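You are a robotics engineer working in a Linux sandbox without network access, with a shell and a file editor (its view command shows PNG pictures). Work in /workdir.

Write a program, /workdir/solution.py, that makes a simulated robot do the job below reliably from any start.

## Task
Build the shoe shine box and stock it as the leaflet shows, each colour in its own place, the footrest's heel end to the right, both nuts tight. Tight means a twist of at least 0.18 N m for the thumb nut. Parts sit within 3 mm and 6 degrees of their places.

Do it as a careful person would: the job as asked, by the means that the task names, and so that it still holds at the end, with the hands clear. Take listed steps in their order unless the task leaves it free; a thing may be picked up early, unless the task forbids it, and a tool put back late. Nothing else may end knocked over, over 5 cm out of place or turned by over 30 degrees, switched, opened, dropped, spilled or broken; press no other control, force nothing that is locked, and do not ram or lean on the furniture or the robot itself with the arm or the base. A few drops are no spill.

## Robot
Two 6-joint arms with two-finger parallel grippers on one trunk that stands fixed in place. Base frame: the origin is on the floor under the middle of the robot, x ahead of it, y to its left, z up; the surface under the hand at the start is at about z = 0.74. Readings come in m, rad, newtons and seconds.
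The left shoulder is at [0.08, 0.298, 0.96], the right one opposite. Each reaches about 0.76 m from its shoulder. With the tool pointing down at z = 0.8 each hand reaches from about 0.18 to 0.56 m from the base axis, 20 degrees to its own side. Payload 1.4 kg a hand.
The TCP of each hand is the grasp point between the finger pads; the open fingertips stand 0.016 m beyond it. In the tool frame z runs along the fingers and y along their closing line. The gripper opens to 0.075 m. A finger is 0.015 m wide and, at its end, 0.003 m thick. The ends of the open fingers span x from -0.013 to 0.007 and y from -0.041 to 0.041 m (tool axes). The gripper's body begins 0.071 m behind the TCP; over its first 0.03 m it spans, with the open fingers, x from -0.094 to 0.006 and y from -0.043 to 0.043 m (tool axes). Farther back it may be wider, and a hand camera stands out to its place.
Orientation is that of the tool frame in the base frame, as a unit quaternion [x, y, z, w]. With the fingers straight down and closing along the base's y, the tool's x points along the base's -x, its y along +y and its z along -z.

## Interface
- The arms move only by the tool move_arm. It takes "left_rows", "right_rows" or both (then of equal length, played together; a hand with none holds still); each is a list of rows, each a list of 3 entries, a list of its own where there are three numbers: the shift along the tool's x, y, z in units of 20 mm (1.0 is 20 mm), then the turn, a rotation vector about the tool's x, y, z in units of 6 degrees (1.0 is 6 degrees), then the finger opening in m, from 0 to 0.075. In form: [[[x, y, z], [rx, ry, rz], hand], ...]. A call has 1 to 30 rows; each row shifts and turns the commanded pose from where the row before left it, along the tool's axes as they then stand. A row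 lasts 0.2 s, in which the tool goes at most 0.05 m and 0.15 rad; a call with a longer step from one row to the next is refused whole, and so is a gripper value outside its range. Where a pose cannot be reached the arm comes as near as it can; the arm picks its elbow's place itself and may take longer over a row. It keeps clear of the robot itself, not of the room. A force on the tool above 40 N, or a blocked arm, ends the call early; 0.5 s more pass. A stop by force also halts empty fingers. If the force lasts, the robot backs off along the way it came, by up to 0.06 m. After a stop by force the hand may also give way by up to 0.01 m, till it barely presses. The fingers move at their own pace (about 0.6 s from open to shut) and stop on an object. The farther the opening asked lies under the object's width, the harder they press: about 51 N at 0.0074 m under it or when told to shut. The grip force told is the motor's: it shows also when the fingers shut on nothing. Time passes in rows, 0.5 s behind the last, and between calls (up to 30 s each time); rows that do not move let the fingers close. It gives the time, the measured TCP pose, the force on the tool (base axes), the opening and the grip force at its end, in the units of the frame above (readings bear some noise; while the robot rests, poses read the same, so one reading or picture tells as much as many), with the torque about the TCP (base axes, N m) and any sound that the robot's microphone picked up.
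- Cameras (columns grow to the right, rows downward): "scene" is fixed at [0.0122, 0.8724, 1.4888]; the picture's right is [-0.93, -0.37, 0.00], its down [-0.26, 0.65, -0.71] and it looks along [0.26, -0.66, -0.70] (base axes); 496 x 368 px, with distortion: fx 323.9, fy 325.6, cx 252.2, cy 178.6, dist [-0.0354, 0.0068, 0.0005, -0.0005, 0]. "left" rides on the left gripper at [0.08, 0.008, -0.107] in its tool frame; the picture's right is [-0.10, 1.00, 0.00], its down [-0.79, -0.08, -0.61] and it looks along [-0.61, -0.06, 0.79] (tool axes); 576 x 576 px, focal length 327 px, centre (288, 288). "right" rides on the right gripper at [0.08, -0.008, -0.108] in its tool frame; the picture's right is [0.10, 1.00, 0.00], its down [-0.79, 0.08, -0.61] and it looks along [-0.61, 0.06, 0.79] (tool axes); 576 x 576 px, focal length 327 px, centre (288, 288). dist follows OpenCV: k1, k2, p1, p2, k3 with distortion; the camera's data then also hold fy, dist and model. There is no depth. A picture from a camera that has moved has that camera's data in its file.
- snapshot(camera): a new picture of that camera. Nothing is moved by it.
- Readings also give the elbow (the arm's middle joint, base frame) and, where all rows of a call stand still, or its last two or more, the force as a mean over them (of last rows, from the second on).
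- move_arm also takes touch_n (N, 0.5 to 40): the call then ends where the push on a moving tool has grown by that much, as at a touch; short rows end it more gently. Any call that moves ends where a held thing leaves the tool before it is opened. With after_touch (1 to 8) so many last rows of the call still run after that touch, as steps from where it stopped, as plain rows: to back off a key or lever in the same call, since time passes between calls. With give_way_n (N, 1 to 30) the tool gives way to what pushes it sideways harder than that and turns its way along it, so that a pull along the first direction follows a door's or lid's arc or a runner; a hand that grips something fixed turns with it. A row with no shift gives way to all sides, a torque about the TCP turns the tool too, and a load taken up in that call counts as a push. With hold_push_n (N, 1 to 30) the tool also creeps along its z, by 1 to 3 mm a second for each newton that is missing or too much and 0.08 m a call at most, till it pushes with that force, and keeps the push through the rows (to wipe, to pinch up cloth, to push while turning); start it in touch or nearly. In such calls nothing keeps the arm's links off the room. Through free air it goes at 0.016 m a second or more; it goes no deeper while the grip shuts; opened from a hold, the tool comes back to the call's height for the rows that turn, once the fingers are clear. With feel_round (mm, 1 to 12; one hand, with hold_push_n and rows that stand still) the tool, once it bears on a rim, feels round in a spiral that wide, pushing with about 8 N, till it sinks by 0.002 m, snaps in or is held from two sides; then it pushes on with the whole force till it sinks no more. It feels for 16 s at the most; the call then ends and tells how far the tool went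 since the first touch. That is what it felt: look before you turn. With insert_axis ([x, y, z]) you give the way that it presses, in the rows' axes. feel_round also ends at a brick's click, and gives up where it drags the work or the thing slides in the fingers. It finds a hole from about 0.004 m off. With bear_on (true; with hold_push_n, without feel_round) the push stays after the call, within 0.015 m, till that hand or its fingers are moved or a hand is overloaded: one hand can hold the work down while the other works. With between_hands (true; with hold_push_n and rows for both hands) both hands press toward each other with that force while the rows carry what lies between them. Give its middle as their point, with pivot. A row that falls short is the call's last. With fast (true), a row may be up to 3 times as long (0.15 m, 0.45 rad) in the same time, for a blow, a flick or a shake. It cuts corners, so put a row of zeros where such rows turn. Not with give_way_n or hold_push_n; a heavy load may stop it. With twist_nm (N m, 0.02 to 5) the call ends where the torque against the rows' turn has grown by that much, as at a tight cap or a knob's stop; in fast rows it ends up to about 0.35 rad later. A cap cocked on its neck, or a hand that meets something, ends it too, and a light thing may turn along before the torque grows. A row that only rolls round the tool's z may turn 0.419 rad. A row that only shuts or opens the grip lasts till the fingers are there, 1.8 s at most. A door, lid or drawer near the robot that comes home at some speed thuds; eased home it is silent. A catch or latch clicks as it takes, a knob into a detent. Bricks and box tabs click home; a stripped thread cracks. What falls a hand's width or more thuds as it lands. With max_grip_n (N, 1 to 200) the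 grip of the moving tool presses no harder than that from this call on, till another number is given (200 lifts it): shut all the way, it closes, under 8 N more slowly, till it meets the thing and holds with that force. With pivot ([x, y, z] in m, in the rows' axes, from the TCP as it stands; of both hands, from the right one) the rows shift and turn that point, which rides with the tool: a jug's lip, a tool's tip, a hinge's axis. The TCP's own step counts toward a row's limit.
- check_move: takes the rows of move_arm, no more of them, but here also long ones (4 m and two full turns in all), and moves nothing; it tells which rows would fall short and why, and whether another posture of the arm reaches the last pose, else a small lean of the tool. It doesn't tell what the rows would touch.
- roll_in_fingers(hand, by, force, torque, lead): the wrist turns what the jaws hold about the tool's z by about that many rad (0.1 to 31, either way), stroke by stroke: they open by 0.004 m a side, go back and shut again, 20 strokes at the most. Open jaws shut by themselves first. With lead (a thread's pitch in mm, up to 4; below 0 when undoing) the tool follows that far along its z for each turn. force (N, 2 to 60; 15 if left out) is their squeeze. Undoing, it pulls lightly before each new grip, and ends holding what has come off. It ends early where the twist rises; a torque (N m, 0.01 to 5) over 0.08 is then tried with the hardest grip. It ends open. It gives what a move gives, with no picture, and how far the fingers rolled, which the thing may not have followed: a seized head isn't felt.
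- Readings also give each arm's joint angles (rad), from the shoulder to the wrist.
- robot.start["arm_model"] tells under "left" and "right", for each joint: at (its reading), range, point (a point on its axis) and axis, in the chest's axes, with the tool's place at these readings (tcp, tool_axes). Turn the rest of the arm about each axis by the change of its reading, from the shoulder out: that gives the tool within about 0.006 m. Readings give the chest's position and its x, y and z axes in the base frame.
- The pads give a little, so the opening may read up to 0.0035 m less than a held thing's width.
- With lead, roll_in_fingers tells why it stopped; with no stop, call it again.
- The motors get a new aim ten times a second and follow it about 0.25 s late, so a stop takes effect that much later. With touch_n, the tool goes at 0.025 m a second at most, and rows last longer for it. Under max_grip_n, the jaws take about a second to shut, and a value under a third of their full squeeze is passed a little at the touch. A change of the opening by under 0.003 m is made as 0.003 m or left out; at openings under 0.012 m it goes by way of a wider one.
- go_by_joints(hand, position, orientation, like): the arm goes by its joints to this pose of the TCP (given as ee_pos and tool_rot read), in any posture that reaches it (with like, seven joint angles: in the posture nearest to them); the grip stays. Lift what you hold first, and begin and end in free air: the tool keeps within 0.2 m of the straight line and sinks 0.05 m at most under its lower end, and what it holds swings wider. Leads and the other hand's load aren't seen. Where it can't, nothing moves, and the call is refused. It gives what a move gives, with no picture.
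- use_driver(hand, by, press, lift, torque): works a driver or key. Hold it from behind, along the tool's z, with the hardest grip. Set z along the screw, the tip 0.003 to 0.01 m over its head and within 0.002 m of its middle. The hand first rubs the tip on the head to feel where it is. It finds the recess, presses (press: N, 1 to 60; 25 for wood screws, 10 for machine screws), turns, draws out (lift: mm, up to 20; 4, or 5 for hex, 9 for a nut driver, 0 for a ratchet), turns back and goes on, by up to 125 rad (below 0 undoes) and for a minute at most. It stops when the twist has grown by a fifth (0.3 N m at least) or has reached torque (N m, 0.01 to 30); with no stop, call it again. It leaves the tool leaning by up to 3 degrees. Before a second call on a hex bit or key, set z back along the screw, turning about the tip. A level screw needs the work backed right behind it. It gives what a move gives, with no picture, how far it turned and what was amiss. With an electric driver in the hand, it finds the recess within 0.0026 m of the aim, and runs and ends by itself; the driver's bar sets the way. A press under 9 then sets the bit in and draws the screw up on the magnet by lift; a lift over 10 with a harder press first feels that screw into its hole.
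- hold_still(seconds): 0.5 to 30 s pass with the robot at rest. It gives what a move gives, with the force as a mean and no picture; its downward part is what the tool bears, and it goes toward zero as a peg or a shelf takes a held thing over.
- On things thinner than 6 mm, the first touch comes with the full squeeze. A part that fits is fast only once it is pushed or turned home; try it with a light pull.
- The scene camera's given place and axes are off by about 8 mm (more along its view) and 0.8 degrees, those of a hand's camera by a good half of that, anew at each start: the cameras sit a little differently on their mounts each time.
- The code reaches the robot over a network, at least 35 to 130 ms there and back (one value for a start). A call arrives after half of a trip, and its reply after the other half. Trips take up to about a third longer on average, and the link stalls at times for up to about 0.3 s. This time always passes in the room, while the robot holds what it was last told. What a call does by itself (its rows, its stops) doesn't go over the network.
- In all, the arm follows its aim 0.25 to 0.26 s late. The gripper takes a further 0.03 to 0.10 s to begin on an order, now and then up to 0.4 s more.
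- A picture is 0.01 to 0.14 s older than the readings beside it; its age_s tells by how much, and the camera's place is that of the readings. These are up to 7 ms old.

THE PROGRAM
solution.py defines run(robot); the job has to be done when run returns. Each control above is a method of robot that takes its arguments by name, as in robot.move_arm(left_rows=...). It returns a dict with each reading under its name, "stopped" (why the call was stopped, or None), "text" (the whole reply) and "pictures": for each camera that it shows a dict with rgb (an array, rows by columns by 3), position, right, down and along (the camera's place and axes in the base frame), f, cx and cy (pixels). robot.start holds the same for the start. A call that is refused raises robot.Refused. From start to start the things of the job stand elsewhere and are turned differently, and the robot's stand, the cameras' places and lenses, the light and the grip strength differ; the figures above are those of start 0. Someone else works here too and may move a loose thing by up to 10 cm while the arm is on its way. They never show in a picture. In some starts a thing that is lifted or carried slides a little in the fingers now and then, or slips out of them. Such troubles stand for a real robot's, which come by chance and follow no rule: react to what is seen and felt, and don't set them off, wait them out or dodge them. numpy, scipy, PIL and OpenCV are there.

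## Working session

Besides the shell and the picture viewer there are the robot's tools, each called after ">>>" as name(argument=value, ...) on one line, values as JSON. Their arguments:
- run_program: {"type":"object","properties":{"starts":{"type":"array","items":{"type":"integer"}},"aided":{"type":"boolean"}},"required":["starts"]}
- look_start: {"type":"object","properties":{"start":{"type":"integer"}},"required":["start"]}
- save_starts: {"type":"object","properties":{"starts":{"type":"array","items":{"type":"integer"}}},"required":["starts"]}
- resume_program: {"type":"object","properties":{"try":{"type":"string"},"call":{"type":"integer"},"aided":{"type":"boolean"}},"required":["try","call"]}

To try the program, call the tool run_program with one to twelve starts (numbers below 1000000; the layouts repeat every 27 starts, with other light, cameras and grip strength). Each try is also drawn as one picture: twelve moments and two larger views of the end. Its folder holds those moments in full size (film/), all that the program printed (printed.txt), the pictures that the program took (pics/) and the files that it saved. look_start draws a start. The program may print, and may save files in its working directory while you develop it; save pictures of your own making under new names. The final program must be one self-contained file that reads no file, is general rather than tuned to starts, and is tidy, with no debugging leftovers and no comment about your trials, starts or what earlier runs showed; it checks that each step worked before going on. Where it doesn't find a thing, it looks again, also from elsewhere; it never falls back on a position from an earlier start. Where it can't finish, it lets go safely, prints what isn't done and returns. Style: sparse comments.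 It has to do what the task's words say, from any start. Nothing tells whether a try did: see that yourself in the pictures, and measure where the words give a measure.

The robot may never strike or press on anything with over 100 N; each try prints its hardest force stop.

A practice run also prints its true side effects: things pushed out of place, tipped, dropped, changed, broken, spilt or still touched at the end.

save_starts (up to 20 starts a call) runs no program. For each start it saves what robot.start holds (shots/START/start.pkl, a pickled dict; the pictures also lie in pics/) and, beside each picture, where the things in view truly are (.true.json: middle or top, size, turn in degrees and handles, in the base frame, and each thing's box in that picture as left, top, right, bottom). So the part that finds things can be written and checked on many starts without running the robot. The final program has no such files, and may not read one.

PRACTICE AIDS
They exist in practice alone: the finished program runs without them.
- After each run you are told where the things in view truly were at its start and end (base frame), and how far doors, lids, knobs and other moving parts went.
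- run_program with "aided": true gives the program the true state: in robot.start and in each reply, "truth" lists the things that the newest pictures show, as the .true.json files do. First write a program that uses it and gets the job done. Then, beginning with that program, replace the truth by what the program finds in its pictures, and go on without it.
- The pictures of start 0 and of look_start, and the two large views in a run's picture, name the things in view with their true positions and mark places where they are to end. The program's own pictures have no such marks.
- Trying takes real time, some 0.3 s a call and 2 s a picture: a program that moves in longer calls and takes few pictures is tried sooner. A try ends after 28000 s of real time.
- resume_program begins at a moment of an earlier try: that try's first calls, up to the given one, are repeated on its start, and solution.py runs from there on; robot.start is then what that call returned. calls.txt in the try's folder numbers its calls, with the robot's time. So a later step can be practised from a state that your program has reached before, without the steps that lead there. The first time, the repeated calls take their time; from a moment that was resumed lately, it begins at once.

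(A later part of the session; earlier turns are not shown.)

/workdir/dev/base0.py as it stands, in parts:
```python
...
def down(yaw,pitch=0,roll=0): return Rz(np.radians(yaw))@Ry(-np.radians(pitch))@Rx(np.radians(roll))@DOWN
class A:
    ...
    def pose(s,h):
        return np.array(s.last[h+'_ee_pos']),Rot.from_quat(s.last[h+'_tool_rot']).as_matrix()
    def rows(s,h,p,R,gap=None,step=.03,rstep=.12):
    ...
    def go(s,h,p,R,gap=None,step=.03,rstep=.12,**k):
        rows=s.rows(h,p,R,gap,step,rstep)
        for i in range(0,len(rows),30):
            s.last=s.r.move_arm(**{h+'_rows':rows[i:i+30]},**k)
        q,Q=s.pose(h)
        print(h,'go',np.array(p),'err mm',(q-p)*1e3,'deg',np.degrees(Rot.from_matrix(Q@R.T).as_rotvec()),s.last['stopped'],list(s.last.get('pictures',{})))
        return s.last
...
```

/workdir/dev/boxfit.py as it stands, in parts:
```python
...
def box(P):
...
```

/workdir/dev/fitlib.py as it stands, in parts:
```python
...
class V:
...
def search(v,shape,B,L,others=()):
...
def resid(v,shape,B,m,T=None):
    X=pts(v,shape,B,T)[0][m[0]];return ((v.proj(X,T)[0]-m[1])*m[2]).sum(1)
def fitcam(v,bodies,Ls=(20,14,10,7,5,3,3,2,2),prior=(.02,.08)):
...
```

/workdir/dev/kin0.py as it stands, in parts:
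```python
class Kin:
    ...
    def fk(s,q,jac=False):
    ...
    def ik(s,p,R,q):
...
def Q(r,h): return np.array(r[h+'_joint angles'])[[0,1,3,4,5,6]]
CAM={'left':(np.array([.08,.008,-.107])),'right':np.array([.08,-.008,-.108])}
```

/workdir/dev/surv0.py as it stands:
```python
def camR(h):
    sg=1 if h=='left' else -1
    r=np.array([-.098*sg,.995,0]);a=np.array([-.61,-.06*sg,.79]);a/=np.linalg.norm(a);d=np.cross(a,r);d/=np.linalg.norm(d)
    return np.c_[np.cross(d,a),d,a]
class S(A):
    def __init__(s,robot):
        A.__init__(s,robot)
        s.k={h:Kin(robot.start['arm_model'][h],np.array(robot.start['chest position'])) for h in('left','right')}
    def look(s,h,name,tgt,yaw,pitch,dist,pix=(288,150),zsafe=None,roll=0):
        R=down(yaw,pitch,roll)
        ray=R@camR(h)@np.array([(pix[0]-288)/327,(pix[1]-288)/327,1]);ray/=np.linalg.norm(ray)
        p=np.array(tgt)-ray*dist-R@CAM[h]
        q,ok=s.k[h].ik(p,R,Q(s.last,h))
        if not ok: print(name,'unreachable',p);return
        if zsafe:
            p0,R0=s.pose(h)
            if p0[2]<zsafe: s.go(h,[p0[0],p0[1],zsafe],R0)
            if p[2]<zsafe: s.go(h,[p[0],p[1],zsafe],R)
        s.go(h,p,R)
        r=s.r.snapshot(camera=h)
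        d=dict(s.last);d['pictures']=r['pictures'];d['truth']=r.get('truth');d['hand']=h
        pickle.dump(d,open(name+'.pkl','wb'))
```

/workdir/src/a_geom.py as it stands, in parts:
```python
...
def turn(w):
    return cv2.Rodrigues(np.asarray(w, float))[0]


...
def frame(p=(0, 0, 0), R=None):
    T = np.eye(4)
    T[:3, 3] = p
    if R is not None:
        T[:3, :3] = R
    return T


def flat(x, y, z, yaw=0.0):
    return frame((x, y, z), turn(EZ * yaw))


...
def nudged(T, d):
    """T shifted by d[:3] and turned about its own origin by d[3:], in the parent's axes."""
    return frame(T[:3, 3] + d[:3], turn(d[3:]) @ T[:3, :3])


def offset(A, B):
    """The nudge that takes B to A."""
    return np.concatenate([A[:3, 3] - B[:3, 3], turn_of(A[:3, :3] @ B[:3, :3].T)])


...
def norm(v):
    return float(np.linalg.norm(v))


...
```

>>> run_program(starts=[0], aided=true)

```text
start 0: the program ran to its end; ended at 84 s after 137 calls; force stops 0; side effects: none; picture: runs/006_start0/film.png
truly, at the start (base frame, m): shine box middle [0.364, 0.207, 0.76], turned -73.0 degrees; long divider middle [0.256, 0.623, 0.761], turned -164.0 degrees; short divider middle [0.196, 0.559, 0.761], turned -74.0 degrees; upright middle [0.311, 0.54, 0.814], turned -74.0 degrees; short divider middle [0.34, 0.6, 0.761], turned -74.0 degrees; upright middle [0.392, 0.563, 0.814], turned -74.0 degrees; footrest middle [0.303, 0.454, 0.767], turned 16.0 degrees; cream jar middle [0.354, -0.172, 0.767], turned -118.0 degrees; cream jar middle [0.296, -0.029, 0.767], turned 8.0 degrees; cream jar middle [0.368, -0.241, 0.767], turned -68.0 degrees; cream jar middle [0.316, -0.082, 0.767], turned -162.0 degrees; dauber middle [0.291, -0.201, 0.785],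 turned 102.0 degrees; dauber middle [0.271, -0.103, 0.785], turned 102.0 degrees; shine brush middle [0.473, -0.117, 0.768], turned 40.0 degrees; shine brush middle [0.452, -0.206, 0.768], turned 12.0 degrees; shine brush middle [0.4, -0.023, 0.768], turned 2.0 degrees
truly, at the end (base frame, m): shine box middle [0.364, 0.207, 0.76], turned -73.0 degrees; long divider middle [0.256, 0.623, 0.761], turned -164.0 degrees; short divider middle [0.196, 0.559, 0.761], turned -74.0 degrees; upright middle [0.311, 0.54, 0.814], turned -74.0 degrees; short divider middle [0.34, 0.6, 0.761], turned -74.0 degrees; upright middle [0.392, 0.563, 0.814], turned -74.0 degrees; footrest middle [0.303, 0.454, 0.767], turned 16.0 degrees; cream jar middle [0.354, -0.172, 0.767], turned -118.0 degrees; cream jar middle [0.296, -0.029, 0.767], turned 8.0 degrees; cream jar middle [0.368, -0.241, 0.767], turned -68.0 degrees; cream jar middle [0.316, -0.082, 0.767], turned -162.0 degrees; dauber middle [0.291, -0.201, 0.785], turned 102.0 degrees; dauber middle [0.271, -0.103, 0.785], turned 102.0 degrees; shine brush middle [0.473, -0.117, 0.768], turned 40.0 degrees; shine brush middle [0.452, -0.206, 0.768], turned 12.0 degrees; shine brush middle [0.4, -0.023, 0.768], turned 2.0 degrees
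 -7.] F [-3.7, 1.0, 0.0] 69.8
cmd [0, 0, 0] [np.float64(-0.0), np.float64(-1.0), np.float64(-0.0)] -> [-1.1 -0.4 -0.1] [ 0.15 -0.21  0.  ] dq [-1.  0. -2. -4.  0. -1.] F [0.3, -0.6, 1.3] 70.8
cmd [0, 0, 0] [np.float64(-0.0), np.float64(-1.0), np.float64(-0.0)] -> [ 1.1 -0.2  3.9] [ 0.01 -0.12  0.13] dq [  1.  -2.  17. -17.   2.   1.] F [2.3, -0.3, -0.1] 71.8
cmd [0, 0, 0] [np.float64(-0.0), np.float64(-1.0), np.float64(-0.0)] -> [-0.  -0.5 -0.5] [ 0.26 -1.    0.01] dq [  4. -14.  16. -19.   4.   4.] F [3.5, 0.0, -1.0] 72.7
cmd [0, 0, 0] [np.float64(-0.0), np.float64(-1.0), np.float64(-0.0)] -> [-1.1  1.  -0.3] [ 0.02 -0.92  0.11] dq [  0. -12.  12. -16.   8.   0.] F [2.4, 0.2, -0.5] 73.7
cmd [0, 0, 0] [np.float64(-0.0), np.float64(-1.0), np.float64(-0.0)] -> [0.9 0.6 0.2] [-0.19 -1.07 -0.23] dq [  5. -15.  23. -19.  11.   7.] F [3.5, -0.5, -0.3] 74.8
cmd [0, 0, 0] [np.float64(0.0), np.float64(0.0), np.float64(1.0)] -> [-0.3  0.4 -0.1] [ 0.26 -0.19  0.7 ] dq [  0.  -4.   3.  -5.   0. -12.] F [2.0, -0.9, 0.7] 75.7
cmd [0, 0, 0] [np.float64(0.0), np.float64(0.0), np.float64(1.0)] -> [0.8 0.2 0.3] [-0.25  0.08  0.58] dq [ 2.  0.  0.  3.  2. -7.] F [0.9, 0.2, 0.3] 76.7
cmd [0, 0, 0] [np.float64(0.0), np.float64(0.0), np.float64(1.0)] -> [ 0.2 -0.   0. ] [-0.01 -0.    1.04] dq [  3.   0.   0.  -2.   0. -16.] F [-0.8, -0.3, 0.2] 77.5
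cmd [0, 0, 0] [np.float64(0.0), np.float64(0.0), np.float64(1.0)] -> [-0.1 -0.1 -0.9] [ 0.01 -0.11  1.15] dq [  4.   0.  -5.   4.   1. -18.] F [0.6, -0.3, 0.2] 78.5
cmd [0, 0, 0] [np.float64(0.0), np.float64(0.0), np.float64(1.0)] -> [-0.4  0.4 -0.2] [ 0.01 -0.11  0.92] dq [  0.   0.   0.   0.   0. -15.] F [-1.2, 0.6, -1.0] 79.3
cmd [0, 0, 0] [np.float64(-0.0), np.float64(-0.0), np.float64(-1.0)] -> [ 0.2 -0.6  0. ] [-0.01  0.11 -0.47] dq [0. 0. 0. 0. 0. 8.] F [-0.9, -0.1, -1.9] 80.3
cmd [0, 0, 0] [np.float64(-0.0), np.float64(-0.0), np.float64(-1.0)] -> [-0.1 -0.3 -0.1] [ 0.02 -0.11 -0.8 ] dq [ 0.  0.  0.  0.  0. 13.] F [0.2, 0.6, -0.1] 81.2
cmd [0, 0, 0] [np.float64(-0.0), np.float64(-0.0), np.float64(-1.0)] -> [-0.2 -0.1  0.1] [-0.01  0.11 -0.58] dq [-2.  0.  0.  0.  0. 10.] F [0.0, 0.4, -0.1] 82.1
cmd [0, 0, 0] [np.float64(-0.0), np.float64(-0.0), np.float64(-1.0)] -> [-0.2 -1.  -0.1] [ 0.02 -0.11 -1.39] dq [-2.  0.  0. -2.  0. 23.] F [1.8, -1.6, -0.4] 83.0
cmd [0, 0, 0] [np.float64(-0.0), np.float64(-0.0), np.float64(-1.0)] -> [ 0.  -0.1  0.1] [ 0.   -0.   -0.57] dq [0. 0. 0. 2. 0. 9.] F [0.4, -0.9, -0.2] 83.9
66.67729663848877
```

```bash
cd /workdir; sed 's/np.float64//g; s/[()]//g; s/\.0,/,/g' runs/006_start0/printed.txt | cut -c1-170 | head -62
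```

```text
left go [0.37 0.2  0.86] err mm [-3.7  2.2  1.8] deg [-0.2606  0.1928 -0.2049] None []
cmd [0, 0, 0] 0, 0, 0 -> [-0.9 -0.9  0.3] [0.11 0.02 0.  ] dq [ 0.  4. -5. -2.  0.  2.] F [-2.7, 1.7, -0.3] 2.6
cmd [0, 0, 0] 0, 0, 0 -> [0. 0. 0.] [0. 0. 0.] dq [0. 0. 0. 0. 0. 0.] F [-2.1, 1.2, 0.5] 3.5
cmd [0, 0, 0] 0, 0, 0 -> [0. 0. 0.] [0. 0. 0.] dq [0. 0. 0. 0. 0. 0.] F [-2.3, 0.4, -0.7] 4.3
cmd [0, 0, 0] 0, 0, 0 -> [0. 0. 0.] [0. 0. 0.] dq [0. 0. 0. 0. 0. 0.] F [-2.2, 1.3, -0.6] 7.1
cmd [2, 0, 0.0] 0, 0, 0 -> [ 0.3 -0.4  0.1] [0. 0. 0.] dq [2. 0. 0. 0. 0. 3.] F [-2, 1.1, 0.1] 8.0
cmd [2, 0, 0.0] 0, 0, 0 -> [ 1.  -1.9 -0.2] [0. 0. 0.] dq [5. 0. 0. 2. 0. 4.] F [-0.4, 0.2, -0.7] 8.9
cmd [2, 0, 0.0] 0, 0, 0 -> [ 0.3 -0.6  0. ] [ 0.02 -0.11  0.  ] dq [ 4.  0.  0. -2.  0.  3.] F [0.7, 0.6, 0.3] 9.8
cmd [2, 0, 0.0] 0, 0, 0 -> [3.2 0.2 1.8] [-0.28  0.31 -0.11] dq [ 2.  0. 11.  0.  0.  4.] F [1.8, 0.3, 0.6] 10.8
cmd [2, 0, 0.0] 0, 0, 0 -> [2.8 0.7 1.6] [-0.05  0.34 -0.  ] dq [ 3. -2. 10. -3. -2.  1.] F [2.7, 0, 0.2] 11.6
cmd [2, 0, 0.0] 0, 0, 0 -> [2.  0.9 0.6] [-0.13  0.1   0.11] dq [ 2. -5.  9. -4.  0.  2.] F [2.1, -0.6, -1.3] 12.5
cmd [2, 0, 0.0] 0, 0, 0 -> [ 1.6 -0.2  0.5] [0. 0. 0.] dq [ 2. -4.  9. -3.  0.  2.] F [2, 0.1, 0.1] 13.4
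cmd [2, 0, 0.0] 0, 0, 0 -> [ 2.4 -0.5 -0.3] [0. 0. 0.] dq [ 5. -7.  8. -4.  0.  5.] F [2.4, 0.4, 0.4] 14.3
cmd [2, 0, 0.0] 0, 0, 0 -> [ 1.8 -0.4 -0.1] [-0.   -0.    0.11] dq [ 3. -5.  6.  0.  0.  4.] F [2.6, -0.6, -0.7] 15.2
cmd [-2, -0, -0.0] 0, 0, 0 -> [0.2 0.3 0.5] [-0.02  0.11  0.  ] dq [ 0.  2.  1. -2.  0. -2.] F [0.9, 0.4, -0.5] 16.1
cmd [-2, -0, -0.0] 0, 0, 0 -> [-0.1  0.3 -0. ] [ 0.    0.   -0.11] dq [-1.  0.  0.  0.  0.  0.] F [-0.8, 0.4, -0.1] 17.1
cmd [-2, -0, -0.0] 0, 0, 0 -> [-1.6 -0.6 -0.7] [ 0.15 -0.21  0.  ] dq [ 0.  0. -5.  0.  0.  0.] F [-0.2, -0.3, -0.4] 17.9
cmd [-2, -0, -0.0] 0, 0, 0 -> [-4.  -1.2 -2.3] [ 0.33 -0.65 -0.22] dq [ -4.   0. -12.   0.   0.   0.] F [-2.6, 0, 0.1] 18.9
cmd [-2, -0, -0.0] 0, 0, 0 -> [-1.7 -1.3 -1.1] [ 0.15 -0.21  0.  ] dq [ 0.  1. -7.  2.  0.  0.] F [-2.1, -0.2, 0.1] 19.7
cmd [-2, -0, -0.0] 0, 0, 0 -> [-2.5 -0.3 -0.3] [ 0.02 -0.11  0.  ] dq [-3.  6. -9.  0.  0. -4.] F [-0.8, -0.4, -0.5] 20.6
cmd [-2, -0, -0.0] 0, 0, 0 -> [-1.8  0.7  0.1] [0. 0. 0.] dq [-4.  5. -7.  4.  0. -3.] F [-3.7, 0.8, 0.2] 21.5
cmd [-2, -0, -0.0] 0, 0, 0 -> [-1.9 -0.1 -0.2] [-0.02  0.11 -0.11] dq [-3.  5. -9.  3.  0. -2.] F [-3.1, 0.2, 0.1] 22.5
cmd [-2, -0, -0.0] 0, 0, 0 -> [-2.4 -0.5 -0.3] [ 0.02 -0.11  0.  ] dq [ -2.   7. -10.   4.   0.  -2.] F [-1.3, 0, 0.0] 23.3
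cmd [0, 2, 0.0] 0, 0, 0 -> [-1.1  2.   0.3] [0. 0. 0.] dq [-7.  0.  0. -2.  0. -7.] F [-1, -0.1, 0.7] 24.2
cmd [0, 2, 0.0] 0, 0, 0 -> [-0.6  0.5 -0.2] [0. 0. 0.] dq [-2.  0.  0.  2.  0. -1.] F [0, -0.6, 0.3] 25.2
cmd [0, 2, 0.0] 0, 0, 0 -> [-1.1  1.6  0.3] [ 0.13 -0.1   0.11] dq [-5.  0.  0. -2.  2. -7.] F [1.7, -0.1, 0.7] 26.0
cmd [0, 2, 0.0] 0, 0, 0 -> [-0.   2.4  0.5] [-0.13  0.1  -0.  ] dq [-5. -2.  3.  0.  0. -6.] F [3.1, -1.2, 0.2] 27.2
cmd [0, 2, 0.0] 0, 0, 0 -> [0.3 2.  0.6] [-0.15  0.21 -0.  ] dq [-6.  0.  4.  0.  0. -3.] F [2, -1.4, 0.6] 28.1
cmd [0, 2, 0.0] 0, 0, 0 -> [1.5 3.8 1.5] [-0.18  0.44 -0.11] dq [-7.  0.  9.  0.  0. -7.] F [2, -1.2, 0.1] 29.0
cmd [0, 2, 0.0] 0, 0, 0 -> [-0.2  1.8  0.3] [-0.13  0.1  -0.  ] dq [-3.  0.  3.  2.  0. -4.] F [1.7, -1.3, 0.3] 29.8
cmd [0, 2, 0.0] 0, 0, 0 -> [0.9 2.4 0.9] [-0.15  0.21 -0.  ] dq [-5.  0.  5. -2.  0. -5.] F [2.8, -0.6, -0.1] 30.8
cmd [0, 2, 0.0] 0, 0, 0 -> [-0.9  2.1 -0.2] [ 0.13 -0.1   0.11] dq [-6. -3.  4. -2.  0. -7.] F [1.9, -1.3, -0.3] 31.6
cmd [-0, -2, -0.0] 0, 0, 0 -> [ 0.1 -0.4  0.3] [-0.02  0.11 -0.  ] dq [0. 0. 0. 0. 0. 0.] F [-0.4, -1.3, -0.4] 32.6
cmd [-0, -2, -0.0] 0, 0, 0 -> [ 1.1 -1.3 -0.3] [-0.11 -0.02  0.23] dq [6. 0. 0. 2. 0. 2.] F [0.4, 0.2, 0.1] 33.5
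cmd [-0, -2, -0.0] 0, 0, 0 -> [-0.1 -0.3  0.3] [0. 0. 0.] dq [ 1.  0.  0. -2.  0.  0.] F [-0.1, 0.3, -0.7] 34.4
cmd [-0, -2, -0.0] 0, 0, 0 -> [ 0.6 -2.6 -0.2] [ 0.13 -0.1   0.11] dq [ 7.  0. -2.  0.  0.  7.] F [-2, -0.4, -0.8] 35.3
cmd [-0, -2, -0.0] 0, 0, 0 -> [-1.  -1.6 -1.2] [ 0.03 -0.23  0.  ] dq [ 2.  2. -7.  0.  0.  2.] F [-1.2, 0.4, -0.5] 36.1
cmd [-0, -2, -0.0] 0, 0, 0 -> [-1.  -2.9 -0.9] [ 0.29 -0.42 -0.11] dq [ 5.  0. -5.  0.  0.  7.] F [-1.4, 0.4, -0.2] 37.1
cmd [-0, -2, -0.0] 0, 0, 0 -> [ 0.3 -1.3 -0.7] [ 0.11  0.02 -0.  ] dq [ 4.  0. -4.  0.  0.  3.] F [-2, 1.5, -0.5] 37.9
cmd [-0, -2, -0.0] 0, 0, 0 -> [-0.8 -2.1 -0.5] [ 0.02 -0.11  0.11] dq [ 3.  1. -5.  2. -2.  4.] F [-1.6, 1.4, 0.4] 39.0
cmd [-0, -2, -0.0] 0, 0, 0 -> [-0.  -2.3 -0.7] [ 0.02 -0.11  0.  ] dq [ 7.  2. -3.  2.  0.  5.] F [-2.9, 1.1, 0.0] 39.8
cmd [0, 0, 2.0] 0, 0, 0 -> [0.1 0.  1.2] [-0.02  0.11 -0.  ] dq [ 0.  2.  0. -2.  0.  0.] F [-1.7, 1.2, -0.3] 40.8
cmd [0, 0, 2.0] 0, 0, 0 -> [-0.  -0.2  1.1] [-0.13  0.1  -0.  ] dq [ 0.  3.  0. -2.  0.  0.] F [-1.2, 1, 1.1] 41.7
cmd [0, 0, 2.0] 0, 0, 0 -> [ 0.3 -0.7  1.6] [ 0.11  0.02 -0.  ] dq [ 2.  6.  0. -3.  0.  2.] F [-0.4, 0.5, 1.4] 42.6
cmd [0, 0, 2.0] 0, 0, 0 -> [-1.5 -1.   0.3] [ 0.16 -0.32  0.  ] dq [ 0.  0.  0. -7.  0.  0.] F [0.2, 0.5, 0.7] 43.6
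cmd [0, 0, 2.0] 0, 0, 0 -> [-0.5 -0.4  1.9] [0. 0. 0.] dq [ 0.  3.  1. -7.  0.  0.] F [-0.3, 0.6, 1.3] 44.5
cmd [0, 0, 2.0] 0, 0, 0 -> [-0.1  0.2  2.3] [0. 0. 0.] dq [ 0.  4.  6. -9.  0.  0.] F [0.9, -0.2, 1.5] 45.4
cmd [0, 0, 2.0] 0, 0, 0 -> [-0.1 -0.   2.2] [0. 0. 0.] dq [ 0.  7.  0. -5.  0.  0.] F [2.2, -0.5, 1.3] 46.2
cmd [0, 0, 2.0] 0, 0, 0 -> [-0.4  0.   2.3] [0. 0. 0.] dq [ 0.  3.  5. -9.  0.  0.] F [-0.9, 0.2, 0.9] 47.2
cmd [0, 0, 2.0] 0, 0, 0 -> [-0.  -0.2  1.4] [ 0.02 -0.11  0.  ] dq [ 0.  2.  3. -7.  0.  0.] F [0.5, 1.1, 0.5] 48.0
cmd [-0, -0, -2.0] 0, 0, 0 -> [ 0.3  0.1 -0.2] [-0.02  0.11 -0.  ] dq [0. 0. 0. 2. 0. 0.] F [-0.2, -0.6, 1.6] 49.0
cmd [-0, -0, -2.0] 0, 0, 0 -> [ 0.8  0.4 -0.5] [-0.13  0.1  -0.  ] dq [ 2. -2.  0.  3.  0.  0.] F [-1.5, 0.6, -0.8] 50.0
cmd [-0, -0, -2.0] 0, 0, 0 -> [0.4 0.5 0.1] [-0.13  0.1  -0.  ] dq [-2.  0.  0.  4.  0.  0.] F [-1.8, 0.3, -0.5] 50.8
cmd [-0, -0, -2.0] 0, 0, 0 -> [ 1.5  1.  -0.2] [-0.16  0.32 -0.  ] dq [0. 0. 0. 5. 0. 0.] F [-0.7, -0.2, -0.7] 51.8
cmd [-0, -0, -2.0] 0, 0, 0 -> [ 1.   0.3 -1. ] [-0.05  0.34 -0.  ] dq [ 0.  0. -1.  7.  0.  0.] F [-0.1, 0.3, -0.8] 52.6
cmd [-0, -0, -2.0] 0, 0, 0 -> [ 1.1 -0.  -0.8] [-0.15  0.21 -0.  ] dq [ 2.  0. -2.  9.  0.  1.] F [-0.4, 0.5, -0.7] 53.6
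cmd [-0, -0, -2.0] 0, 0, 0 -> [ 0.7  0.2 -0.5] [-0.26  0.19 -0.  ] dq [ 0.  0. -2.  5.  0.  0.] F [0.5, 1.3, -1.7] 54.4
cmd [-0, -0, -2.0] 0, 0, 0 -> [-1.2 -0.1 -2.2] [0. 0. 0.] dq [ -2.   0. -10.   9.   0.   0.] F [0.2, 0.4, -0.6] 55.4
cmd [-0, -0, -2.0] 0, 0, 0 -> [ 0.2 -0.2 -1.3] [0. 0. 0.] dq [ 2. -2. -6.  7.  0.  0.] F [-0.3, 0.6, -1.0] 56.2
cmd [0, 0, 0] [1, 0, 0.0] -> [-2.3 -0.8 -3. ] [ 0.68 -0.71 -0.11] dq [ -4. -10.   2.  -6.  -2.   0.] F [1.5, -0.6, 0.0] 57.2
cmd [0, 0, 0] [1, 0, 0.0] -> [0.9 0.2 0.1] [ 1.    0.26 -0.23] dq [ -7.  -7.  11. -10. -17.  -5.] F [0.3, -0.6, -0.5] 58.1
cmd [0, 0, 0] [1, 0, 0.0] -> [-0.5  0.5  0.2] [ 0.62 -0.26 -0.11] dq [ -5.  -5.  10. -11.  -7.  -3.] F [1.4, -1.3, 0.5] 59.0
```

```bash
cd /workdir; cat > dev/t1.py <<'E'
exec(open('/workdir/dev/boxfit.py').read().split("if __name__")[0])
from scipy.spatial.transform import Rotation as Rot
exec(open('dev/kin0.py').read())
exec(open('dev/base0.py').read())
P,_=pickle.load(open('tmp/boxfit.pkl','rb'));sh=box(P);B=flat(.364,.207,.74-.0008,-73*DEG)
log=pickle.load(open('runs/006_start0/log.pkl','rb'));st=pickle.load(open('shots/0/start.pkl','rb'))
k=Kin(st['arm_model']['left'],np.array(st['chest position']))
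T=frame([.37,.2,.86],down(17));q=Q(log[0],'left');corr=None
for e in log:
    d,w=e['cmd'];T=T@frame(np.array(d)*MM,turn(np.array(w)*DEG));q,ok=k.ik(T[:3,3],T[:3,:3],q)
    s=f"{np.array(d)} {np.array(w)} {((Q(e,'left')-q)*1e3).round()}"
    if e.get('pictures'):
        v=V(e)
        if corr is None: v.T=nudged(v.read,np.r_[.007,-.003,.012,np.array([1.5,2.6,2.5])*DEG])
        else: v.T=v.read@corr
        fitcam(v,[(sh,B)],(10,6,4,3,2,2));corr=inv(v.read)@v.T
        C=frame(CAM['left'],np.eye(3));R=Rot.from_quat(e['left_tool_rot']).as_matrix()
        X=inv(v.read)@frame(e['left_ee_pos'],R)
        o=offset(v.T@X,v.read@X);s+=f"  {(o[:3]*1e3).round(2)} {(o[3:]/DEG).round(2)}"
        print(s)
E
python3 dev/t1.py
```

```text
[2. 0. 0.] [0 0 0] [-6. -6.  3.  2. -5. -8.]  [1.82 4.1  8.53] [1.51 2.58 2.65]
[2. 0. 0.] [0 0 0] [ -3.   6. -15.   7.  -5.  -7.]  [1.9  3.99 8.08] [1.56 2.59 2.65]
[2. 0. 0.] [0 0 0] [ -4.  16. -11.  10.  -7.  -7.]  [1.38 4.35 8.11] [1.66 2.74 2.65]
[2. 0. 0.] [0 0 0] [ -6.  18. -10.   8.  -7.  -9.]  [1.83 4.07 7.54] [1.65 2.67 2.66]
[2. 0. 0.] [0 0 0] [ -4.  18. -13.   9.  -7.  -7.]  [1.91 4.02 7.88] [1.67 2.67 2.65]
[-2. -0. -0.] [0 0 0] [-1. 14. -3.  5. -7. -5.]  [2.08 3.61 7.77] [1.65 2.62 2.64]
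[-2. -0. -0.] [0 0 0] [ 4.  2.  9. -1. -7.  1.]  [1.99 3.14 7.93] [1.63 2.56 2.55]
[-2. -0. -0.] [0 0 0] [ 6. -8.  7. -4. -7.  7.]  [1.58 2.2  8.2 ] [1.57 2.51 2.43]
[-2. -0. -0.] [0 0 0] [ 5. -9.  8. -5. -7.  5.]  [1.52 2.27 8.19] [1.55 2.48 2.45]
[-2. -0. -0.] [0 0 0] [ 6. -9.  7. -4. -7.  7.]  [1.45 2.03 8.53] [1.54 2.53 2.42]
[0. 2. 0.] [0 0 0] [ 4. -6.  1. -4. -7.  5.]  [1.14 2.02 8.31] [1.52 2.59 2.41]
[0. 2. 0.] [0 0 0] [ 6.  1. -9. -1. -5.  6.]  [0.83 1.95 7.85] [1.53 2.65 2.41]
[0. 2. 0.] [0 0 0] [  5.   6. -12.   2.  -5.   7.]  [2.1  1.63 8.59] [1.48 2.5  2.41]
[0. 2. 0.] [0 0 0] [  5.  13. -10.   7.  -5.   6.]  [1.02 1.57 7.74] [1.5  2.66 2.4 ]
[0. 2. 0.] [0 0 0] [  3.  17. -11.   6.  -5.   4.]  [1.17 1.52 7.8 ] [1.47 2.7  2.42]
[-0. -2. -0.] [0 0 0] [-1. 13. -6.  5. -5. -1.]  [1.37 1.87 7.96] [1.46 2.64 2.45]
[-0. -2. -0.] [0 0 0] [-4.  7.  4.  2. -5. -9.]  [1.54 3.46 8.24] [1.47 2.65 2.65]
[-0. -2. -0.] [0 0 0] [ -5.   2.   5.  -1.  -5. -10.]  [1.81 3.45 8.35] [1.48 2.59 2.66]
[-0. -2. -0.] [0 0 0] [-6. -5.  6. -5. -5. -9.]  [1.91 3.85 8.47] [1.49 2.54 2.67]
[-0. -2. -0.] [0 0 0] [ -5.  -9.   9.  -4.  -7. -10.]  [2.06 3.68 8.28] [1.49 2.53 2.65]
[0. 0. 2.] [0 0 0] [ -5. -10.   4.   1.  -7. -10.]  [1.67 3.92 8.45] [1.53 2.59 2.64]
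[0. 0. 2.] [0 0 0] [-3. -7. -4. 11. -7. -8.]  [1.38 4.16 8.5 ] [1.57 2.66 2.63]
[0. 0. 2.] [0 0 0] [ -3. -11. -11.  11.  -7.  -8.]  [1.38 4.07 8.46] [1.55 2.68 2.64]
[0. 0. 2.] [0 0 0] [ -3.  -6. -13.  11.  -7.  -8.]  [1.49 4.05 8.37] [1.54 2.66 2.64]
[0. 0. 2.] [0 0 0] [ -3.  -8. -12.   9.  -7.  -8.]  [1.45 4.07 8.55] [1.55 2.64 2.66]
[-0. -0. -2.] [0 0 0] [-3. -5. -8.  4. -7. -8.]  [1.65 4.04 8.33] [1.53 2.58 2.66]
[-0. -0. -2.] [0 0 0] [-3.  0. -1. -3. -7. -8.]  [2.18 3.61 8.08] [1.54 2.49 2.64]
[-0. -0. -2.] [0 0 0] [-3.  7.  6. -5. -7. -8.]  [2.1  3.82 7.82] [1.55 2.54 2.63]
[-0. -0. -2.] [0 0 0] [-1. 13. 10. -6. -7. -7.]  [2.29 4.03 7.87] [1.56 2.52 2.63]
[-0. -0. -2.] [0 0 0] [-1. 17.  3. -4. -7. -7.]  [2.18 3.55 7.64] [1.57 2.54 2.62]
[0 0 0] [1. 0. 0.] [ 2. 14. -7.  2.  6. -0.]  [1.32 3.35 7.87] [1.67 2.63 2.51]
[0 0 0] [1. 0. 0.] [ 4. 16. -7.  6. 13.  5.]  [0.9  2.69 7.86] [1.67 2.79 2.4 ]
[0 0 0] [1. 0. 0.] [  2.  16. -10.   8.   9.   2.]  [0.48 2.95 7.26] [1.61 2.91 2.4 ]
[0 0 0] [-1. -0. -0.] [-1.  9.  0. -3. -6. -2.]  [0.95 3.14 7.39] [1.5  2.85 2.47]
[0 0 0] [-1. -0. -0.] [ -6.  -4.   9.  -7. -12. -10.]  [1.6  3.94 7.97] [1.43 2.66 2.66]
[0 0 0] [-1. -0. -0.] [ -5. -14.  17. -15. -11.  -5.]  [1.62 3.79 8.41] [1.45 2.53 2.64]
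[0 0 0] [0. 1. 0.] [ -1. -14.  14. -12.  -3.  -1.]  [2.27 3.87 8.25] [1.61 2.48 2.63]
[0 0 0] [0. 1. 0.] [  2. -12.  13. -11.   8.   6.]  [2.5  2.64 8.66] [1.71 2.42 2.42]
[0 0 0] [0. 1. 0.] [  7. -11.  12.  -8.  12.   7.]  [2.83 2.   8.84] [1.78 2.36 2.42]
[0 0 0] [-0. -1. -0.] [ 3.  3. -7.  6.  3.  2.]  [2.42 2.22 8.56] [1.78 2.54 2.34]
[0 0 0] [-0. -1. -0.] [-0. 15. -9.  7. -8. -2.]  [2.31 3.17 7.82] [1.49 2.74 2.65]
[0 0 0] [-0. -1. -0.] [-3. 16. -7.  8. -7. -3.]  [1.38 3.49 7.7 ] [1.53 2.72 2.6 ]
[0 0 0] [0. 0. 1.] [-5. 11. -2.  2. -7.  1.]  [1.39 3.72 8.06] [1.62 2.68 2.68]
[0 0 0] [0. 0. 1.] [-4.  8.  1.  2. -5.  9.]  [1.86 3.93 7.96] [1.73 2.56 2.83]
[0 0 0] [0. 0. 1.] [-3.  5.  0.  5. -4.  7.]  [2.07 3.82 8.07] [1.57 2.49 2.7 ]
[0 0 0] [-0. -0. -1.] [-2.  7. -2.  5. -4. -1.]  [1.9  4.08 8.14] [1.6  2.52 2.66]
[0 0 0] [-0. -0. -1.] [ 0.  9. -6.  7. -4. -9.]  [1.74 3.44 8.22] [1.59 2.53 2.54]
[0 0 0] [-0. -0. -1.] [ 2. 12. -9.  8. -4. -8.]  [1.57 2.93 7.93] [1.58 2.6  2.46]
```

```bash
cd /workdir; sed -i "s/^        print(h,'go'/        if VERB: print(h,'go'/; 1a VERB=False" dev/base0.py; cat > dev/surv1.py <<'E'
def overview(a):
    for h,sg in(('left',1),('right',-1)):
        p,R=a.pose(h);a.go(h,[p[0],p[1],max(p[2],1.0)],R)
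        a.go(h,[.24,.42*sg,1.02],down(25*sg))
    for h,sg in(('left',1),('right',-1)):
        for i,(x,y,z,yaw,pitch) in enumerate([(.26,.44,1.02,20,0),(.44,.46,1.06,15,12),(.47,.28,1.07,0,22),(.43,.10,1.06,-20,12),(.28,.13,1.02,-20,0)]):
            a.go(h,[x,y*sg,z],down(yaw*sg,pitch))
            r=a.r.snapshot(camera=h);d=dict(a.last);d['pictures']=r['pictures'];d['truth']=r.get('truth');d['hand']=h
            pickle.dump(d,open(f'ov_{h}{i}.pkl','wb'))
        a.go(h,[.2,.5*sg,1.0],down(50*sg))
    pickle.dump(a.r.snapshot(camera='scene'),open('scene.pkl','wb'))
    pickle.dump(a.r.start,open('start.pkl','wb'))
def calib(a,N):
    b=[t for t in a.r.start['truth'] if t['name']=='shine box'][0];B=np.array(b['centre'])+[0,0,.02]
    rng=np.random.default_rng(1)
    for h,sg in(('left',1),('right',-1)):
        i=0
        for tries in range(2000):
            R=down(rng.uniform(-100,100)-30*sg,rng.uniform(-10,40),rng.uniform(-20,20))
            ray=R@camR(h)@np.array([0,-.45,1]);ray/=np.linalg.norm(ray)
            p=B+np.r_[rng.uniform(-.06,.06,2),0]-ray*rng.uniform(.22,.42)-R@CAM[h]
            q,ok=a.k[h].ik(p,R,np.array([.5*sg*sg,.3,1.5,1.2,1.57,0]))
            if not ok or p[2]<.91 or p[0]<.25 or p[0]>B[0]+.08 or (np.minimum(q-a.k[h].rng[:,0],a.k[h].rng[:,1]-q)<.08).any(): continue
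            q0=Q(a.last,h);n=int(np.abs(q-q0).max()/.09)+1
            T0=a.pose(h);rows=[]
            for j in range(1,n+1):
                T1=a.k[h].fk(q0+(q-q0)*j/n)
                if T1[0][2]<.905: break
                rows.append([[float(x) for x in T0[1].T@(T1[0]-T0[0])/.02],[float(x) for x in Rot.from_matrix(T0[1].T@T1[1]).as_rotvec()/np.radians(6)],.075]);T0=T1
            if len(rows)<n or n>30 or max(np.linalg.norm(r[0]) for r in rows)>2.4 or max(np.linalg.norm(r[1]) for r in rows)>1.4: continue
            a.last=a.r.move_arm(**{h+'_rows':rows})
            r=a.r.snapshot(camera=h);d=dict(a.last);d['pictures']=r['pictures'];d['hand']=h;d['q0']=q0
            pickle.dump(d,open(f'cal_{h}{i}.pkl','wb'));i+=1
            if i==N: break
        p,R=a.pose(h);a.go(h,[.3,.3*sg,1.0],down(0));a.go(h,[.2,.5*sg,1.0],down(50*sg))
E
cat dev/base0.py dev/kin0.py dev/surv0.py dev/surv1.py > solution.py; cat >> solution.py <<'E'
def run(robot):
    a=S(robot);overview(a);calib(a,28)
E
```

```text
(no output)
```

>>> run_program(starts=[7,9,12], aided=true)

```text
start 7: the program ran to its end; ended at 212 s after 143 calls; force stops 0; side effects: none; picture: runs/007_start7/film.png
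truly, at the start (base frame, m): shine box middle [0.506, -0.013, 0.76], turned -90.0 degrees; long divider middle [0.517, 0.439, 0.761], turned 176.0 degrees; short divider middle [0.439, 0.399, 0.761], turned -94.0 degrees; upright middle [0.54, 0.343, 0.814], turned -94.0 degrees; short divider middle [0.589, 0.39, 0.761], turned -94.0 degrees; upright middle [0.625, 0.337, 0.814], turned -94.0 degrees; footrest middle [0.486, 0.251, 0.767], turned 0.0 degrees; cream jar middle [0.302, -0.357, 0.767], turned 4.0 degrees; cream jar middle [0.34, -0.221, 0.767], turned -115.0 degrees; cream jar middle [0.303, -0.428, 0.767], turned -90.0 degrees; cream jar middle [0.327, -0.29, 0.767], turned -65.0 degrees; dauber middle [0.247, -0.362, 0.785], turned 80.0 degrees; dauber middle [0.271, -0.23, 0.783], turned 122.0 degrees; shine brush middle [0.409, -0.34, 0.768], turned -10.0 degrees; shine brush middle [0.424, -0.253, 0.768], turned -10.0 degrees; lace box middle [0.516, -0.359, 0.776], turned -10.0 degrees
truly, at the end (base frame, m): shine box middle [0.506, -0.013, 0.76], turned -90.0 degrees; long divider middle [0.517, 0.439, 0.761], turned 176.0 degrees; short divider middle [0.439, 0.399, 0.761], turned -94.0 degrees; upright middle [0.54, 0.343, 0.814], turned -94.0 degrees; short divider middle [0.589, 0.39, 0.761], turned -94.0 degrees; upright middle [0.625, 0.337, 0.814], turned -94.0 degrees; footrest middle [0.486, 0.251, 0.767], turned 0.0 degrees; cream jar middle [0.302, -0.357, 0.767], turned 4.0 degrees; cream jar middle [0.34, -0.221, 0.767], turned -115.0 degrees; cream jar middle [0.303, -0.428, 0.767], turned -90.0 degrees; cream jar middle [0.327, -0.29, 0.767], turned -65.0 degrees; dauber middle [0.247, -0.362, 0.785], turned 80.0 degrees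; dauber middle [0.271, -0.23, 0.783], turned 122.0 degrees; shine brush middle [0.409, -0.34, 0.768], turned -10.0 degrees; shine brush middle [0.394, -0.427, 0.768], turned -10.0 degrees; shine brush middle [0.424, -0.253, 0.768], turned -10.0 degrees

start 9: the program ran to its end; ended at 217 s after 143 calls; force stops 0; side effects: none; picture: runs/007_start9/film.png
truly, at the start (base frame, m): shine box middle [0.469, 0.035, 0.76], turned -168.0 degrees; long divider middle [0.377, 0.453, 0.761], turned -163.0 degrees; short divider middle [0.318, 0.389, 0.761], turned -73.0 degrees; upright middle [0.433, 0.371, 0.814], turned -73.0 degrees; short divider middle [0.462, 0.431, 0.761], turned -73.0 degrees; upright middle [0.514, 0.395, 0.814], turned -73.0 degrees; footrest middle [0.427, 0.285, 0.767], turned 17.0 degrees; cream jar middle [0.501, -0.344, 0.767], turned -117.0 degrees; cream jar middle [0.468, -0.207, 0.767], turned -92.0 degrees; cream jar middle [0.517, -0.412, 0.767], turned -67.0 degrees; cream jar middle [0.484, -0.276, 0.767], turned -42.0 degrees; dauber middle [0.439, -0.374, 0.785], turned 103.0 degrees; dauber middle [0.391, -0.209, 0.783], turned 16.0 degrees; shine brush middle [0.579, -0.289, 0.768], turned 13.0 degrees; shine brush middle [0.6, -0.374, 0.768], turned 13.0 degrees; shine brush middle [0.559, -0.203, 0.768], turned 13.0 degrees
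truly, at the end (base frame, m): shine box middle [0.469, 0.035, 0.76], turned -168.0 degrees; long divider middle [0.377, 0.453, 0.761], turned -163.0 degrees; short divider middle [0.318, 0.389, 0.761], turned -73.0 degrees; upright middle [0.514, 0.395, 0.814], turned -73.0 degrees; footrest middle [0.427, 0.285, 0.767], turned 17.0 degrees; cream jar middle [0.501, -0.344, 0.767], turned -117.0 degrees; cream jar middle [0.468, -0.207, 0.767], turned -92.0 degrees; cream jar middle [0.517, -0.412, 0.767], turned -67.0 degrees; cream jar middle [0.484, -0.276, 0.767], turned -42.0 degrees; dauber middle [0.439, -0.374, 0.785], turned 103.0 degrees; dauber middle [0.391, -0.209, 0.783], turned 16.0 degrees; shine brush middle [0.579, -0.289, 0.768], turned 13.0 degrees; shine brush middle [0.6, -0.374, 0.768], turned 13.0 degrees; shine brush middle [0.559, -0.203, 0.768], turned 13.0 degrees; lace box middle [0.685, -0.263, 0.776], turned 13.0 degrees; wipes box middle [0.665, -0.178, 0.776], turned 13.0 degrees

start 12: the program ran to its end; ended at 217 s after 143 calls; force stops 0; side effects: none; picture: runs/007_start12/film.png
truly, at the start (base frame, m): shine box middle [0.445, -0.11, 0.76], turned -100.0 degrees; long divider middle [0.518, 0.308, 0.761], turned 165.0 degrees; short divider middle [0.434, 0.283, 0.761], turned -105.0 degrees; upright middle [0.523, 0.208, 0.814], turned -105.0 degrees; short divider middle [0.579, 0.245, 0.761], turned -105.0 degrees; upright middle [0.605, 0.186, 0.814], turned -105.0 degrees; footrest middle [0.474, 0.138, 0.767], turned -15.0 degrees; cream jar middle [0.267, -0.48, 0.767], turned -142.0 degrees; cream jar middle [0.297, -0.343, 0.767], turned -117.0 degrees; cream jar middle [0.252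, -0.548, 0.767], turned -92.0 degrees; cream jar middle [0.282, -0.412, 0.767], turned -67.0 degrees; dauber middle [0.198, -0.48, 0.785], turned 78.0 degrees; dauber middle [0.233, -0.362, 0.783], turned -137.0 degrees; shine brush middle [0.361, -0.465, 0.768], turned -12.0 degrees; shine brush middle [0.342, -0.551, 0.768], turned -12.0 degrees; shine brush middle [0.369, -0.366, 0.768], turned 85.0 degrees
truly, at the end (base frame, m): shine box middle [0.445, -0.11, 0.76], turned -100.0 degrees; long divider middle [0.518, 0.308, 0.761], turned 165.0 degrees; short divider middle [0.434, 0.283, 0.761], turned -105.0 degrees; upright middle [0.523, 0.208, 0.814], turned -105.0 degrees; short divider middle [0.579, 0.245, 0.761], turned -105.0 degrees; upright middle [0.605, 0.186, 0.814], turned -105.0 degrees; footrest middle [0.474, 0.138, 0.767], turned -15.0 degrees; cream jar middle [0.267, -0.48, 0.767], turned -142.0 degrees; cream jar middle [0.297, -0.343, 0.767], turned -117.0 degrees; cream jar middle [0.252, -0.548, 0.767], turned -92.0 degrees; cream jar middle [0.282, -0.412, 0.767], turned -67.0 degrees; dauber middle [0.198, -0.48, 0.785], turned 78.0 degrees; dauber middle [0.233, -0.362, 0.783], turned -137.0 degrees; shine brush middle [0.361, -0.465, 0.768], turned -12.0 degrees; shine brush middle [0.342, -0.551, 0.768], turned -12.0 degrees; shine brush middle [0.369, -0.366, 0.768], turned 85.0 degrees
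```

```bash
cd /workdir; ls runs
```

```text
003_start6
004_start0
005_start0
006_start0
007_start12
007_start7
007_start9
```

```bash
cd /workdir; ls runs/007_start7 | tr '\n' ' '; cat > dev/t2.py <<'E'
exec(open('/workdir/dev/boxfit.py').read().split("if __name__")[0])
P,_=pickle.load(open('tmp/boxfit.pkl','rb'));P['H']=P['SH']=40;P['floor']=9.2;sh=box(P)
n=int(sys.argv[1]);out={}
st=pickle.load(open(f'runs/007_start{n}/start.pkl','rb'));b=[t for t in st['truth'] if t['name']=='shine box'][0]
B=flat(*b['centre'][:2],.74,b['yaw']*DEG)
rng=np.random.default_rng(0)
for h in('left','right'):
    cs=[np.zeros(6)]
    for i in range(28):
        v=V(f'runs/007_start{n}/cal_{h}{i}.pkl');best=None
        for k in range(20):
            v.T=nudged(v.read,np.median(cs[1:] or cs,0)+np.r_[rng.normal(size=3)*.004,rng.normal(size=3)*.02]*(k>0))
            nn,e=fitcam(v,[(sh,B)],(22,16,11,7,5,3,2))
            m=search(v,sh,B,2);sc=(np.abs(resid(v,sh,B,m))<.7).sum()
            if best is None or sc>best[0]: best=(sc,v.T.copy(),nn,e)
            if best[3]<.2 and best[0]>300: break
        v.T=best[1];nn,e=fitcam(v,[(sh,B)],(2,2),(1,1));o=offset(v.T,v.read)
        if e<.22 and best[0]>250: cs.append(o);out[h,i]=(v.T,v.read,np.array(v.d[h+'_joint angles'])[[0,1,3,4,5,6]],v.d['q0'])
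    cs=np.array(cs[1:]);print(n,h,len(cs),cs.mean(0)*[1e3,1e3,1e3,57,57,57],cs.std(0)*[1e3,1e3,1e3,57,57,57])
pickle.dump(out,open(f'tmp/cal{n}.pkl','wb'))
E
export OMP_NUM_THREADS=1 OPENBLAS_NUM_THREADS=1; time (python3 dev/t2.py 7 & python3 dev/t2.py 9; wait; python3 dev/t2.py 12)
```

```text
cal_left0.pkl cal_left1.pkl cal_left10.pkl cal_left11.pkl cal_left12.pkl cal_left13.pkl cal_left14.pkl cal_left15.pkl cal_left16.pkl cal_left17.pkl cal_left18.pkl cal_left19.pkl cal_left2.pkl cal_left20.pkl cal_left21.pkl cal_left22.pkl cal_left23.pkl cal_left24.pkl cal_left25.pkl cal_left26.pkl cal_left27.pkl cal_left3.pkl cal_left4.pkl cal_left5.pkl cal_left6.pkl cal_left7.pkl cal_left8.pkl cal_left9.pkl cal_right0.pkl cal_right1.pkl cal_right10.pkl cal_right11.pkl cal_right12.pkl cal_right13.pkl cal_right14.pkl cal_right15.pkl cal_right16.pkl cal_right17.pkl cal_right18.pkl cal_right19.pkl cal_right2.pkl cal_right20.pkl cal_right21.pkl cal_right22.pkl cal_right23.pkl cal_right24.pkl cal_right25.pkl cal_right26.pkl cal_right27.pkl cal_right3.pkl cal_right4.pkl cal_right5.pkl cal_right6.pkl cal_right7.pkl cal_right8.pkl cal_right9.pkl calls.txt film film.png ov_left0.pkl ov_left1.pkl ov_left2.pkl ov_left3.pkl ov_left4.pkl ov_right0.pkl ov_right1.pkl ov_right2.pkl ov_right3.pkl ov_right4.pkl pics printed.txt scene.pkl solution.py start.pkl 9 left 27 [ 0.7485  8.0592 -2.6344  1.3196  2.4343  0.6673] [2.9985 2.6038 2.0079 0.4332 0.539  0.2275]
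9 right 5 [-1.8337 -5.1561 -0.7075 -2.8968  0.0853  1.4211] [2.6789 1.143  1.4957 0.2603 0.1595 0.2813]
7 left 25 [ 6.2653  6.6517 -0.72   -0.6874  3.51    0.3166] [3.1664 2.5325 3.4911 0.949  0.3005 0.367 ]
7 right 7 [-13.2124  -2.2016   6.8455  -0.4205  -3.4126   2.6139] [6.568  4.2331 3.0147 0.1175 0.7744 0.2158]
12 left 28 [-6.688   1.347   0.8954 -0.8929 -1.8967 -1.8931] [3.3762 2.434  1.2843 0.2641 0.626  0.1708]
12 right 5 [-3.6944 -7.4585 -1.1859 -2.4908  0.4985  3.4191] [3.3439 2.4398 0.6291 0.7296 0.6432 0.4034]
real	2m35.561s
user	3m46.384s
sys	0m0.539s
```

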